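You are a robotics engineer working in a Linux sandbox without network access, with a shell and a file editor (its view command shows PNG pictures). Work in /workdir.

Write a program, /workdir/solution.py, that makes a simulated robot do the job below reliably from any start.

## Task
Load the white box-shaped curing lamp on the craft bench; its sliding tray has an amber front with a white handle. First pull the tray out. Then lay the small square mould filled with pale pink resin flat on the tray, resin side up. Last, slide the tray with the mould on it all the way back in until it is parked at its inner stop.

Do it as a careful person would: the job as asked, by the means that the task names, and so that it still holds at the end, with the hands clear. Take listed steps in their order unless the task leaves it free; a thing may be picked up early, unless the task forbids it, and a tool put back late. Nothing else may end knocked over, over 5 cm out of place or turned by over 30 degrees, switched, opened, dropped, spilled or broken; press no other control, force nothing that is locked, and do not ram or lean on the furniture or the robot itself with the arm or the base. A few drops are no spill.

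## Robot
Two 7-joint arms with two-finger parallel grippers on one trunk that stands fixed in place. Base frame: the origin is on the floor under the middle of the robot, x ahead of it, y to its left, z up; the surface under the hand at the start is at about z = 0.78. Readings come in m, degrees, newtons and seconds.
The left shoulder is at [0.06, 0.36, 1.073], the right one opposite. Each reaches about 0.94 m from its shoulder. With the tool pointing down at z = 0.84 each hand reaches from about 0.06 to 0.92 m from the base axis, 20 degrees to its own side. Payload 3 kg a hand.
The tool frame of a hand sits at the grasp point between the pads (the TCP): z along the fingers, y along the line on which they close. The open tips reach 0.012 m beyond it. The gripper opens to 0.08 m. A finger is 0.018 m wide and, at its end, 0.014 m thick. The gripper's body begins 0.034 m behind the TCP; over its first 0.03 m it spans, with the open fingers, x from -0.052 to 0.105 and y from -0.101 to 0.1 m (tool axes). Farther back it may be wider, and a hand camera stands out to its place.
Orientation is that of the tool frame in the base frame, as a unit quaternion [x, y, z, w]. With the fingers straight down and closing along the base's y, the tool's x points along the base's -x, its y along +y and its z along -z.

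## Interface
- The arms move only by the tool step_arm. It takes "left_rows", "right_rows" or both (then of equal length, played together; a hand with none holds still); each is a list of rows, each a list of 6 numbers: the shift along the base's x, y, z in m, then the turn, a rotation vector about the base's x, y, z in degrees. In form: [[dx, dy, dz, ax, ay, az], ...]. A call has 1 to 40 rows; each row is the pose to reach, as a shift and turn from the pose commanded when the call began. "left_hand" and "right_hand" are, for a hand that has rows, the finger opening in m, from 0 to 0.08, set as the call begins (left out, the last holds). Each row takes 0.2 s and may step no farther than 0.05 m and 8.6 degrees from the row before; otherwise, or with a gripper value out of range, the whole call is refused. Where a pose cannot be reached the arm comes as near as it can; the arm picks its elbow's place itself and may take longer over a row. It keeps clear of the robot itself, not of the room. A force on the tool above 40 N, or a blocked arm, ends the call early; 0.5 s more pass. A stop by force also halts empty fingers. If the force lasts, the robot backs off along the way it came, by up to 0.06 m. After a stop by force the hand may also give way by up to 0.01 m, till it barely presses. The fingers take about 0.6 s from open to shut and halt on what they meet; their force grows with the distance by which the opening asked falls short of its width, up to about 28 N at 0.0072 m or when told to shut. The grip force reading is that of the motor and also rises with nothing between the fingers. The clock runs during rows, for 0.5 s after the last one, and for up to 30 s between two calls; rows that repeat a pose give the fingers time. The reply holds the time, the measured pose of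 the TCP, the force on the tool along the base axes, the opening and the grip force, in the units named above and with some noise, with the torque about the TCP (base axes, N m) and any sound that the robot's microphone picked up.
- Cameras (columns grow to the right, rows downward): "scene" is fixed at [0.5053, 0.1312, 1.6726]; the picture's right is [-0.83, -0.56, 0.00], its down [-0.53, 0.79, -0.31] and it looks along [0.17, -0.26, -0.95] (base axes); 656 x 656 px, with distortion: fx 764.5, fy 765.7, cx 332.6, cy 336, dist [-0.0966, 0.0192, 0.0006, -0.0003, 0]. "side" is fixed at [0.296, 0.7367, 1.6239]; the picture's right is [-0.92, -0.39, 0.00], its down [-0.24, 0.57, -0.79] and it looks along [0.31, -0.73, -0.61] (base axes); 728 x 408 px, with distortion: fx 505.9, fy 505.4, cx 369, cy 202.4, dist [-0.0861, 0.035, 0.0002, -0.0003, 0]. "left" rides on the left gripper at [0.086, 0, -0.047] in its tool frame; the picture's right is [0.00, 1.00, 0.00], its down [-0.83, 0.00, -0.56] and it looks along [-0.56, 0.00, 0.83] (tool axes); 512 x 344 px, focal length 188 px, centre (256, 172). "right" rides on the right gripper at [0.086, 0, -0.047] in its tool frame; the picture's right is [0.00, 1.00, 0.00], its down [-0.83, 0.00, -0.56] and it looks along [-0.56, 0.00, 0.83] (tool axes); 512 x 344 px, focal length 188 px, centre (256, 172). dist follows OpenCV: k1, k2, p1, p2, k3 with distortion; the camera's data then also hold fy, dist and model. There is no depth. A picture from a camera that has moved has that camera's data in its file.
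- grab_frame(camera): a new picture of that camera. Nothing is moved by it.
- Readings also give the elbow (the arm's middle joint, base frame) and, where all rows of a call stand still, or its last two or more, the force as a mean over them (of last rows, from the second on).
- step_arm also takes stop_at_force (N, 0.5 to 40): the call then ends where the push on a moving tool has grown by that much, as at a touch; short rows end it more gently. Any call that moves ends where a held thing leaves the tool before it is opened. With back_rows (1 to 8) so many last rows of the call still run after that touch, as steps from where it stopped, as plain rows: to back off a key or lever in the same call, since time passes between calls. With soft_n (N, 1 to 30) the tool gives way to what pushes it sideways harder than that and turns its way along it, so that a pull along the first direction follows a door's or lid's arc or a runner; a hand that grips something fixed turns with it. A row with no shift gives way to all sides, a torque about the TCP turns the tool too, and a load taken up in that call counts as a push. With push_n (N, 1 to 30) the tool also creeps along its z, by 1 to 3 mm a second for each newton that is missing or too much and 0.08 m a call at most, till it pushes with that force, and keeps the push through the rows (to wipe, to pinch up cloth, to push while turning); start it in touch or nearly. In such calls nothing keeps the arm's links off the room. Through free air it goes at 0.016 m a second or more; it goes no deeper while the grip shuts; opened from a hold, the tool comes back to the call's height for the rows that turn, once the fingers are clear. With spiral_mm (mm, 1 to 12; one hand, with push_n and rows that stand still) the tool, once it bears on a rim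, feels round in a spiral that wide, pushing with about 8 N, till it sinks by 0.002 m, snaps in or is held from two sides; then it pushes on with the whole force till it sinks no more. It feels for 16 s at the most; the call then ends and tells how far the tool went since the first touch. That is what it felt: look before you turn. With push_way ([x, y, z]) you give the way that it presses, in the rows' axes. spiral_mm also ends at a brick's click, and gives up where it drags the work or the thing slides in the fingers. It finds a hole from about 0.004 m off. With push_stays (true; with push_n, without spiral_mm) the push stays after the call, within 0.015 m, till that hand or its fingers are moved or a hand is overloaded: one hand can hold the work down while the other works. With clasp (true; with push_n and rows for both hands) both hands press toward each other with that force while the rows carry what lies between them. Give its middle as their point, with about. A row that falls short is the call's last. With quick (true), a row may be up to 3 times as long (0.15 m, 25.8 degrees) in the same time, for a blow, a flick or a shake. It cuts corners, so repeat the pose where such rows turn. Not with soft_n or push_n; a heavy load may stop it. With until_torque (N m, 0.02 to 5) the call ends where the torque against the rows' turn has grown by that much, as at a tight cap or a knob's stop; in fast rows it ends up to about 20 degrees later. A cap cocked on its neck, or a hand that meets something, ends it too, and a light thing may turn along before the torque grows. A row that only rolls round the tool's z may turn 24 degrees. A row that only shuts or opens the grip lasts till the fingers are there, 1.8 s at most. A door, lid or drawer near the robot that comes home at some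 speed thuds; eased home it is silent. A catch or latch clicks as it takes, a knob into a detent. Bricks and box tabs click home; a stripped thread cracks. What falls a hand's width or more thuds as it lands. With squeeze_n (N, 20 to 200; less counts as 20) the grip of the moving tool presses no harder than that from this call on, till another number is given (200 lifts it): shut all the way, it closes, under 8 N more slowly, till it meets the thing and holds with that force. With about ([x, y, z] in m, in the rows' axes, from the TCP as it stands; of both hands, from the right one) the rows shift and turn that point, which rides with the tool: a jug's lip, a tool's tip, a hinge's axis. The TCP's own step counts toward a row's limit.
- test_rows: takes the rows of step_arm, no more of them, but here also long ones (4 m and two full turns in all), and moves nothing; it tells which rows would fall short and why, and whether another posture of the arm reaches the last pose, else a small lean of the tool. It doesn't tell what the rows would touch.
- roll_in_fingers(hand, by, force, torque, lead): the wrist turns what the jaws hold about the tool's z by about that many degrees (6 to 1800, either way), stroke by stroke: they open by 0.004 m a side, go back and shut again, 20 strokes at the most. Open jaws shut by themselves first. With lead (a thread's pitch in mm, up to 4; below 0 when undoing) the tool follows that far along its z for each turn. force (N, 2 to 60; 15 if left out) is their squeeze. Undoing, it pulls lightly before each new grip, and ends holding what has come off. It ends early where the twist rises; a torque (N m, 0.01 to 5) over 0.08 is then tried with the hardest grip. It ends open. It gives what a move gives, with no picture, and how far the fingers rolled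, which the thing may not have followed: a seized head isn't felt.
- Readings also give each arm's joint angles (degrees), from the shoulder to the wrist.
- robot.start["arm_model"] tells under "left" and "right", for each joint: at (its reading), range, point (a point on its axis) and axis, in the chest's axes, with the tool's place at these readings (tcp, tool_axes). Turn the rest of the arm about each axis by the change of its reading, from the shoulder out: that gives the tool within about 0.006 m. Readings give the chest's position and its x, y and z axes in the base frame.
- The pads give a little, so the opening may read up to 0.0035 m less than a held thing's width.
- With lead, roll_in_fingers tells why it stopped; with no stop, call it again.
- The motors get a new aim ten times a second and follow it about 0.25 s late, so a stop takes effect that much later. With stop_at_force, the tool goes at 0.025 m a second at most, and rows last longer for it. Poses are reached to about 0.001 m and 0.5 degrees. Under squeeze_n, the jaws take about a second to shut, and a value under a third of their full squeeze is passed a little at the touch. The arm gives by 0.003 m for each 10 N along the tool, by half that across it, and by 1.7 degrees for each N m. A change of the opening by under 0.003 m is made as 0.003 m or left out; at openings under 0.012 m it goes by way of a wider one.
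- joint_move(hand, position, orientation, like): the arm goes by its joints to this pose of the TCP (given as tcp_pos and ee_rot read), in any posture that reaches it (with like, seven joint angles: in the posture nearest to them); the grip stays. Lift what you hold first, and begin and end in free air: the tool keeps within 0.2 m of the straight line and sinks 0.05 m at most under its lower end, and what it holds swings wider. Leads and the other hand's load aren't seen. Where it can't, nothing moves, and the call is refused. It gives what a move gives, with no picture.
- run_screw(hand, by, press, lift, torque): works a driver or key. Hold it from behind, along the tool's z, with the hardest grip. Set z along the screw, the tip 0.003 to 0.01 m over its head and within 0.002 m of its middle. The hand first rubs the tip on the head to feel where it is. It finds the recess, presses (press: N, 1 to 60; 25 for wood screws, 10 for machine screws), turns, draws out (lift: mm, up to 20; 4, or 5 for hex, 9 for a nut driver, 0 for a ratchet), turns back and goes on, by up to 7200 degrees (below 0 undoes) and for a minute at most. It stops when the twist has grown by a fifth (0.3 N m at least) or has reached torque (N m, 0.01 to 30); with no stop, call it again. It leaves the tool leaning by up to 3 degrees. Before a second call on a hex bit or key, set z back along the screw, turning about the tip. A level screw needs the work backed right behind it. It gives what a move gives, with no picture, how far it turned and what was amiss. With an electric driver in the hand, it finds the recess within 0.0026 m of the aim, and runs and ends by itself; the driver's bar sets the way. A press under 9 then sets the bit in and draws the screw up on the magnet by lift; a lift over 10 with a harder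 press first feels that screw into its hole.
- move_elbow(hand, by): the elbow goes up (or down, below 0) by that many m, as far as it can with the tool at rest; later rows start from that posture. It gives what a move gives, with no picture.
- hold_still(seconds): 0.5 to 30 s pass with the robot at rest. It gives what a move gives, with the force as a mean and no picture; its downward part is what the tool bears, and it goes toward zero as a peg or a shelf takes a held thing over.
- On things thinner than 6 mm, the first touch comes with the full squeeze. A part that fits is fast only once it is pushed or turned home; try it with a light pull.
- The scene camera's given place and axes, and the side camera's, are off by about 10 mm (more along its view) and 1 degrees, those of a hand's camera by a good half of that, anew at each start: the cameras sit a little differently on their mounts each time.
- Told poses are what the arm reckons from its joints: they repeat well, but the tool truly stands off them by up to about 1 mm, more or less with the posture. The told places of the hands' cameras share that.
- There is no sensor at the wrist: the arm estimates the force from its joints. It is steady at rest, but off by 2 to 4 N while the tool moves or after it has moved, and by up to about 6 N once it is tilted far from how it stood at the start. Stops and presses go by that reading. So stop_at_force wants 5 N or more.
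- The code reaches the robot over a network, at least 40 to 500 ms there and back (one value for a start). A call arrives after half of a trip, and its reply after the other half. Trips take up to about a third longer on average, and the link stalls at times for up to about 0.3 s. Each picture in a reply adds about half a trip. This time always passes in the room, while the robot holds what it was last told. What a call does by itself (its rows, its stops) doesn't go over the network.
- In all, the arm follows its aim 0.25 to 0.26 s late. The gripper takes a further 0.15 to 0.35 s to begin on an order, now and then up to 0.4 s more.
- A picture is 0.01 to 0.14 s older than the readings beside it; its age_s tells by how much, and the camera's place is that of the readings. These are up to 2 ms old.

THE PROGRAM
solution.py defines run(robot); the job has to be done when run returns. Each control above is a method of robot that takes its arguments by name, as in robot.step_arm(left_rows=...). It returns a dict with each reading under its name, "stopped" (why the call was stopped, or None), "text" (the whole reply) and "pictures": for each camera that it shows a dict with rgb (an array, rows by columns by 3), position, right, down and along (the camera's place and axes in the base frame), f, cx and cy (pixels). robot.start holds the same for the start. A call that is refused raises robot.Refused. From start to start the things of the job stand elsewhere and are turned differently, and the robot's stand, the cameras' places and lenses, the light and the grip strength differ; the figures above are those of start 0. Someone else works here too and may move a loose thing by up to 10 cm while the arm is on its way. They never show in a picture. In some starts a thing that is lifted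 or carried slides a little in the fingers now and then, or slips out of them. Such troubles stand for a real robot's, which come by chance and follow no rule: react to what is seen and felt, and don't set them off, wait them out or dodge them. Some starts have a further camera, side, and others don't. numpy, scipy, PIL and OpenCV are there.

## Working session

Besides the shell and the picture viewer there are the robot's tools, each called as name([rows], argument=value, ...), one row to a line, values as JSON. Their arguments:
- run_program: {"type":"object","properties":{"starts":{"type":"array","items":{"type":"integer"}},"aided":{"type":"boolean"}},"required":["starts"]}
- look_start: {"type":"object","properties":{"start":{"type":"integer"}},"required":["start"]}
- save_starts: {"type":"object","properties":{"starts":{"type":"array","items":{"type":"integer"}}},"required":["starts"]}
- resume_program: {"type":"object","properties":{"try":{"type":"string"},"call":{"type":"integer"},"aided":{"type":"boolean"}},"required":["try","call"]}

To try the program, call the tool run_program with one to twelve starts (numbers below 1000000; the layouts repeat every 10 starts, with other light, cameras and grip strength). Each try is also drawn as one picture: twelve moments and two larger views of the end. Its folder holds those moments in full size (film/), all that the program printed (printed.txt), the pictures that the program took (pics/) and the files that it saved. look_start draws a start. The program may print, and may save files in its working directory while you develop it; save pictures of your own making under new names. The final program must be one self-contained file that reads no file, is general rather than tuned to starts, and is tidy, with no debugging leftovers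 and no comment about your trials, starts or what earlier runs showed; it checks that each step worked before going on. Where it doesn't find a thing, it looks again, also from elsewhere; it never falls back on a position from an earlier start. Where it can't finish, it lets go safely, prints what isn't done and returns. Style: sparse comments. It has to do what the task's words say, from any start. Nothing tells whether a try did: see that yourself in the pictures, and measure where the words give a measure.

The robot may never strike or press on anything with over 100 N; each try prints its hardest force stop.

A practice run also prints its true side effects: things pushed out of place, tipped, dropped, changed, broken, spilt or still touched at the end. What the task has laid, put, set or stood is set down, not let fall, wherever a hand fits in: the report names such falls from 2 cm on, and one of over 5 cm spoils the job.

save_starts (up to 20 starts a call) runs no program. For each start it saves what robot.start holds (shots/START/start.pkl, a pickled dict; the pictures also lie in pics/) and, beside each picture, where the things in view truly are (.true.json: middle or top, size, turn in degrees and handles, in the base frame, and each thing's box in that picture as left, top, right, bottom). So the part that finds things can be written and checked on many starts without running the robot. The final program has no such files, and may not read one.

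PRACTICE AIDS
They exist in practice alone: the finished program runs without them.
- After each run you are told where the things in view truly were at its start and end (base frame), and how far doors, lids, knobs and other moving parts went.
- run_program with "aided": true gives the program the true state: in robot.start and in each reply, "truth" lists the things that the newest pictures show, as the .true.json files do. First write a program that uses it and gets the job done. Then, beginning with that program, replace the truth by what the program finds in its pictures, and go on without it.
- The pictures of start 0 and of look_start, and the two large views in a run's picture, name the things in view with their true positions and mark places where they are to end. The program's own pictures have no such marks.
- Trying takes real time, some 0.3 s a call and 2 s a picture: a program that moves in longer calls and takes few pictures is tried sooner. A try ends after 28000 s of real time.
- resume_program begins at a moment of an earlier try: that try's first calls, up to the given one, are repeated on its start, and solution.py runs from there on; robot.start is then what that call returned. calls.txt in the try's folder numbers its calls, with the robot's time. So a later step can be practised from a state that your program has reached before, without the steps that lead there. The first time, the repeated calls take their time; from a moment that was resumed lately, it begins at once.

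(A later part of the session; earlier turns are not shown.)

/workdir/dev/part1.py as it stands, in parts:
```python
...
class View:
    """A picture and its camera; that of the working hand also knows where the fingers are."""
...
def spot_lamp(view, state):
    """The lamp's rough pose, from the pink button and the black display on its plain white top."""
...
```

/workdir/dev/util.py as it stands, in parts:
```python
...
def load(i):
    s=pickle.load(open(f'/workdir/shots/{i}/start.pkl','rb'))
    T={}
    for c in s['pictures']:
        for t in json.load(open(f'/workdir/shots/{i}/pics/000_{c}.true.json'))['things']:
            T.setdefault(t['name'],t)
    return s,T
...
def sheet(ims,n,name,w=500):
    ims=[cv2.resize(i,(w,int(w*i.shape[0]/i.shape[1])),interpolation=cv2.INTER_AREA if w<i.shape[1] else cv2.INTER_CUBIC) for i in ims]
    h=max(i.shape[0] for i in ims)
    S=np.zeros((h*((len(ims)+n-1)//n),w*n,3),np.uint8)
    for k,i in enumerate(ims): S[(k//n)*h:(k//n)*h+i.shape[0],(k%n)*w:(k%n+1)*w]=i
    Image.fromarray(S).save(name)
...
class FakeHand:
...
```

View /tmp/a.png

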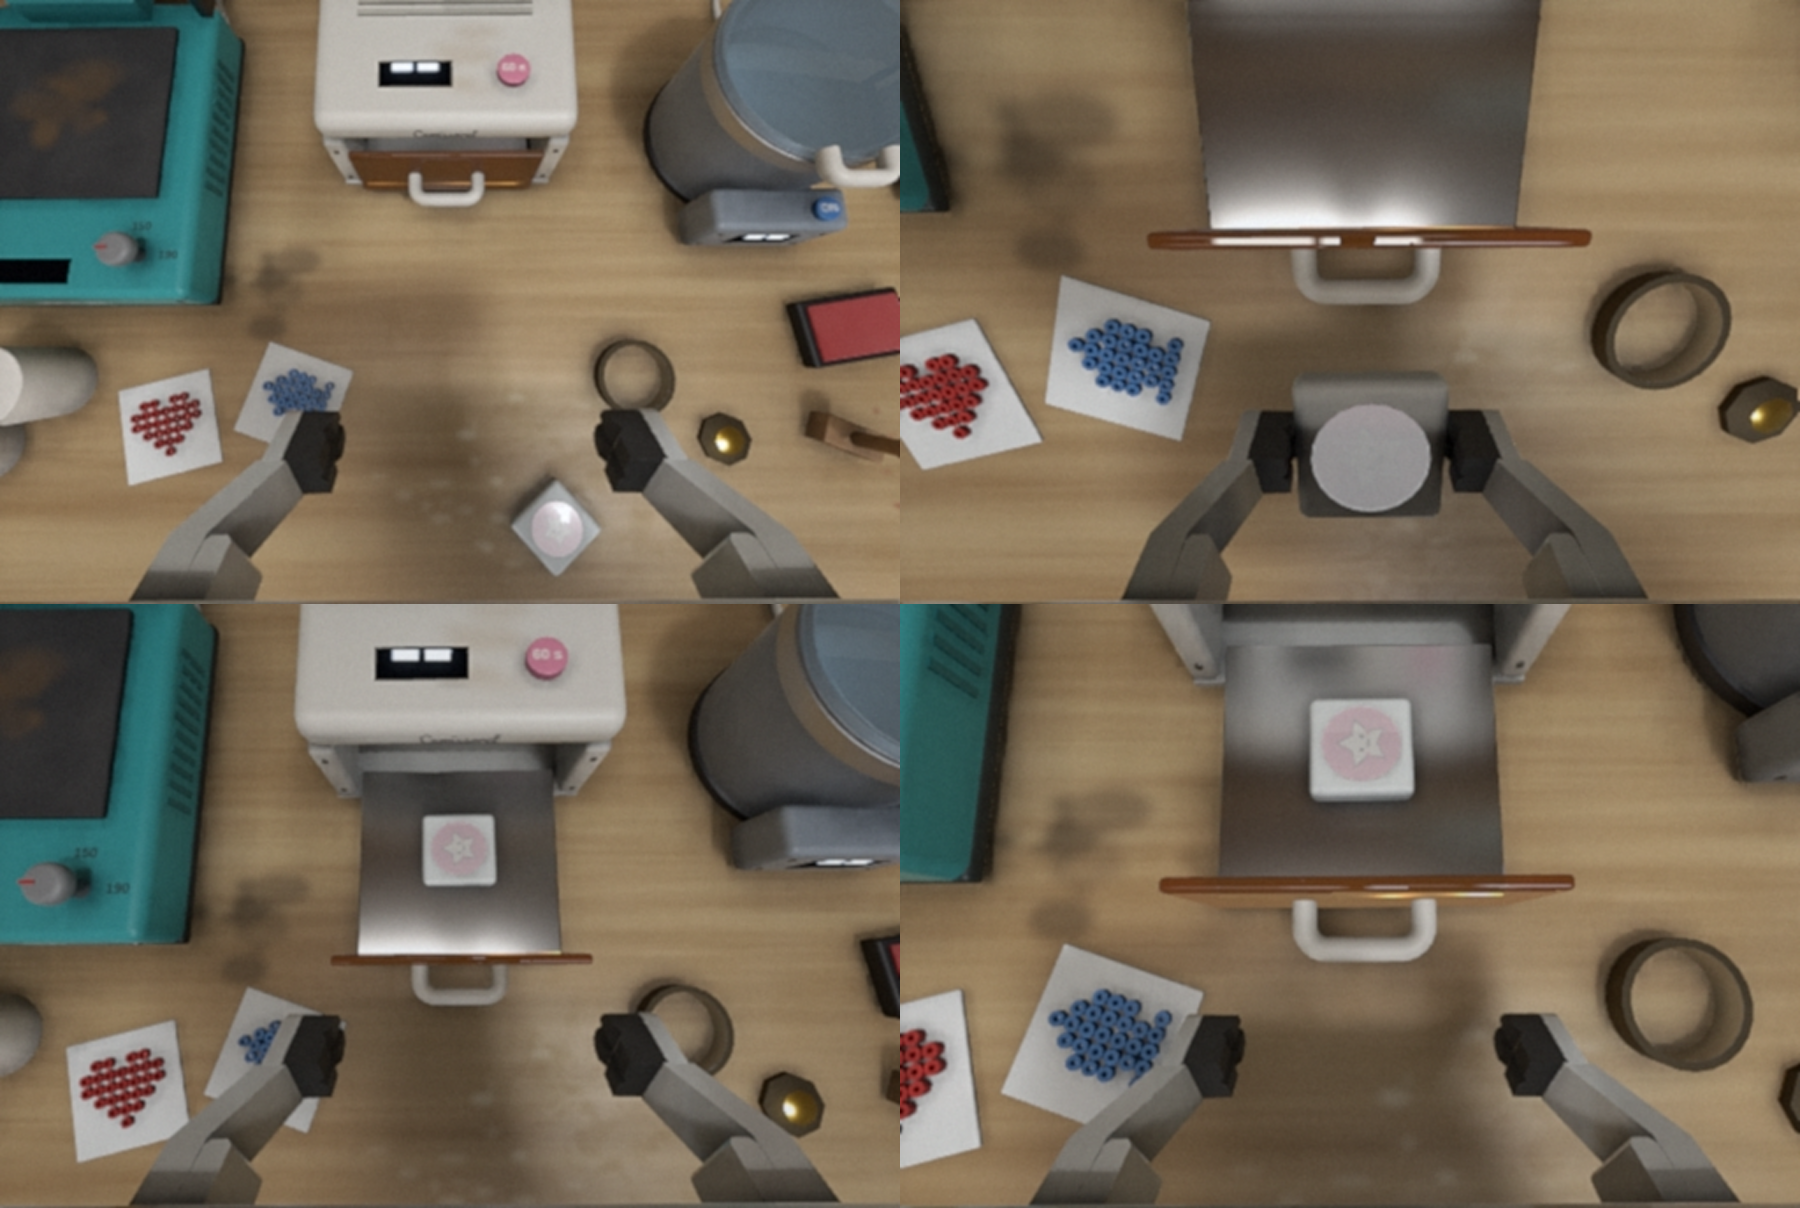

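```bash
cd /workdir; for d in runs/007_start2* runs/008_start2*; do echo $d $(grep "shot" $d/log.txt | awk '{print $3}' | uniq -c | awk '{printf "%s:%s ", substr($2,1,6), $1}' | cut -c1-200); done; python3 - <<'E'
import sys; sys.path.insert(0,'dev')
from util import *
from part1 import *
for k in range(10):
    s,T=load(k)
    print(k,'M',T['filled resin mould']['centre'][:2] if 'filled resin mould' in T else None,'L',T.get('uv lamp',{}).get('centre'),T.get('uv lamp',{}).get('yaw'),'stamp',T.get('rubber stamp',{}).get('centre'))
import glob
for d in sorted(glob.glob('runs/00[78]_start2*')):
    S=pickle.load(open(d+'/shots.pkl','rb'))
    out=[]
    for s in S:
        if s['tag']=='survey_lamp' and len(out)<5:
            v=View(s['pic'],FakeHand(s['state'])); st=s['est'].copy()
            sc,p=spot_lamp(v,st); out.append('%.2f'%sc)
    print(d,out)
E
```

```text
runs/007_start20 survey:1 hover_:1 follow:6 survey:1 find_m:1 pick_m:2 survey:1 check_:2 find_m:1 pick_m:2 lay_mo:1 survey:1 hover_:1 follow:6 hover_:1
runs/007_start23 survey:1 hover_:1 follow:6 survey:1 find_m:1 pick_m:2 survey:1 check_:2 find_m:1 pick_m:2 lay_mo:1 survey:1 hover_:1 follow:6 hover_:1
runs/008_start21 survey:1 hover_:1 follow:6 survey:1 find_m:1 pick_m:2 survey:1 check_:2 find_m:1 pick_m:2 lay_mo:1 survey:1 hover_:1 follow:6 hover_:1
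runs/008_start22 survey:2 hover_:1 follow:6 survey:1 find_m:1 pick_m:2 lay_mo:1 survey:1 hover_:1 follow:6 hover_:1
runs/008_start24 survey:2 hover_:1 follow:6 survey:1 find_m:1 pick_m:2 survey:1 check_:2 find_m:1 pick_m:2 lay_mo:1 survey:1 hover_:1 follow:6 hover_:1
runs/008_start25 survey:1 hover_:1 follow:6 survey:1 find_m:1 pick_m:2 lay_mo:1 survey:1 hover_:1 follow:6 hover_:1
runs/008_start26 survey:1 hover_:1 follow:6 survey:1 find_m:1 pick_m:2 lay_mo:1 survey:1 hover_:1 follow:6 hover_:1
runs/008_start27 survey:1 hover_:1 follow:6 survey:1 find_m:1 pick_m:2 lay_mo:1 survey:1 hover_:1 follow:6 hover_:1
runs/008_start28 survey:1 hover_:1 follow:8 survey:1 hover_:1 follow:1 survey:1 hover_:1 follow:4 survey:1 find_m:1 pick_m:2 lay_mo:1 survey:1 hover_:1 follow:1 hover_:1 survey:2 hover_:1 follow:1 hover_:1 survey:1 ho
runs/008_start29 survey:1 hover_:1 follow:6 survey:1 find_m:1 pick_m:2 lay_mo:1 survey:1 hover_:1 follow:6 hover_:1
0 M [0.625, -0.04] L None None stamp [0.695, -0.36, 0.812]
1 M [0.574, -0.22] L None None stamp [0.645, -0.41, 0.812]
2 M [0.58, -0.082] L None None stamp [0.645, -0.31, 0.812]
3 M [0.46, -0.019] L None None stamp [0.645, -0.36, 0.812]
4 M [0.463, -0.143] L None None stamp [0.645, -0.36, 0.812]
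5 M [0.605, -0.101] L None None stamp [0.645, -0.36, 0.812]
6 M [0.565, -0.213] L None None stamp [0.645, -0.41, 0.812]
7 M [0.465, -0.121] L None None stamp [0.645, -0.41, 0.812]
8 M [0.554, -0.043] L None None stamp [0.695, -0.36, 0.812]
9 M [0.545, -0.102] L None None stamp [0.645, -0.31, 0.812]
runs/007_start20 ['1.76', '1.75', '1.78', '1.77']
runs/007_start23 ['1.77', '1.76', '1.74', '1.76']
runs/008_start21 ['1.59', '1.60', '1.59', '1.59']
runs/008_start22 ['0.68', '1.93', '1.92', '1.92']
runs/008_start24 ['0.62', '1.92', '1.91', '1.89', '1.91']
runs/008_start25 ['1.82', '1.82', '1.82']
runs/008_start26 ['1.84', '1.83', '1.82']
runs/008_start27 ['1.77', '1.77', '1.76']
runs/008_start28 ['1.90', '1.88', '1.92', '1.94', '1.92']
runs/008_start29 ['1.79', '1.78', '1.80']
```

```bash
cd /workdir; python3 - <<'E'
import sys; sys.path.insert(0,'dev')
from util import *
ims=[]
for d in ('runs/008_start22','runs/008_start24'):
    S=pickle.load(open(d+'/shots.pkl','rb'))
    ims+=[S[0]['pic']['rgb'],S[1]['pic']['rgb']]; print(S[0]['est'],S[0]['state']['right_tcp_pos'],S[0]['truth']['uv lamp']['centre'])
sheet(ims,2,'/tmp/a.png',640)
E
head -12 runs/008_start22/log.txt | cut -c1-220
```

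```text
[ 0.      0.      0.      0.      0.      0.      0.8325 -0.01    0.78    0.      0.      0.      0.      0.      0.    ] [0.6818, -0.0105, 0.9199] [0.935, 0.0, 0.822]
[ 0.      0.      0.      0.      0.      0.      0.8375 -0.06    0.78    0.      0.      0.      0.      0.      0.    ] [0.6876, -0.0605, 0.9196] [0.935, -0.05, 0.822]
3.6 prepare [0.4508, 0.4191, 1.0798] F [-1.6, 0.6, 1.3] g 0.0801 M[0.58, -0.082, 0.785] -47.0 t0 T0.0 [0.831, 0.0, 0.81]  
6.9 prepare [0.5499, -0.2497, 1.0205] F [0.3, 1.2, -1.0] g 0.0801 M[0.58, -0.082, 0.785] -47.0 t0 T0.0 [0.831, 0.0, 0.81]  
10.4 prepare [0.5505, -0.1496, 1.0196] F [0.6, -1.2, -0.5] g 0.0801 M[0.58, -0.082, 0.785] -47.0 t0 T0.0 [0.831, 0.0, 0.81]  
12.3 survey_lamp [0.6818, -0.0105, 0.9199] F [0.4, -1.1, -1.5] g 0.0801 M[0.58, -0.082, 0.785] -47.0 t0 T0.0 [0.831, 0.0, 0.81] L[0.935, 0.0, 0.822] -90.0 
  shot 0 survey_lamp right
13.9 survey_lamp [0.683, -0.0104, 0.9597] F [0.4, -0.1, -2.5] g 0.0801 M[0.58, -0.082, 0.785] -47.0 t0 T0.0 [0.831, 0.0, 0.81] L[0.935, 0.0, 0.822] -90.0 
  shot 1 survey_lamp right
  > survey_lamp  H [ 0.8325 -0.0007  0.8099] yaw 0.13 open 0.1 mount [-6.   0.4 -6.1  0.   0.   0.1]
16.4 hover_at_handle [0.8023, -0.0002, 0.8502] F [0.1, -1.0, -0.1] g 0.0801 M[0.58, -0.082, 0.785] -47.0 t0 T0.0 [0.831, 0.0, 0.81] L[0.935, 0.0, 0.822] -90.0 
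  shot 2 hover_at_handle right
  > hover_at_handle  H [ 0.8316 -0.0008  0.8096] yaw -0.16 open 0.3 mount [-5.9  0.1 -6.2 -0.2 -0.   0.3]
18.7 slide_tray [0.8355, -0.0009, 0.8115] F [0.8, -0.4, -0.6] g 0.0801 M[0.58, -0.082, 0.785] -47.0 t0 T0.0 [0.831, 0.0, 0.81] L[0.935, 0.0, 0.822] -90.0 
```

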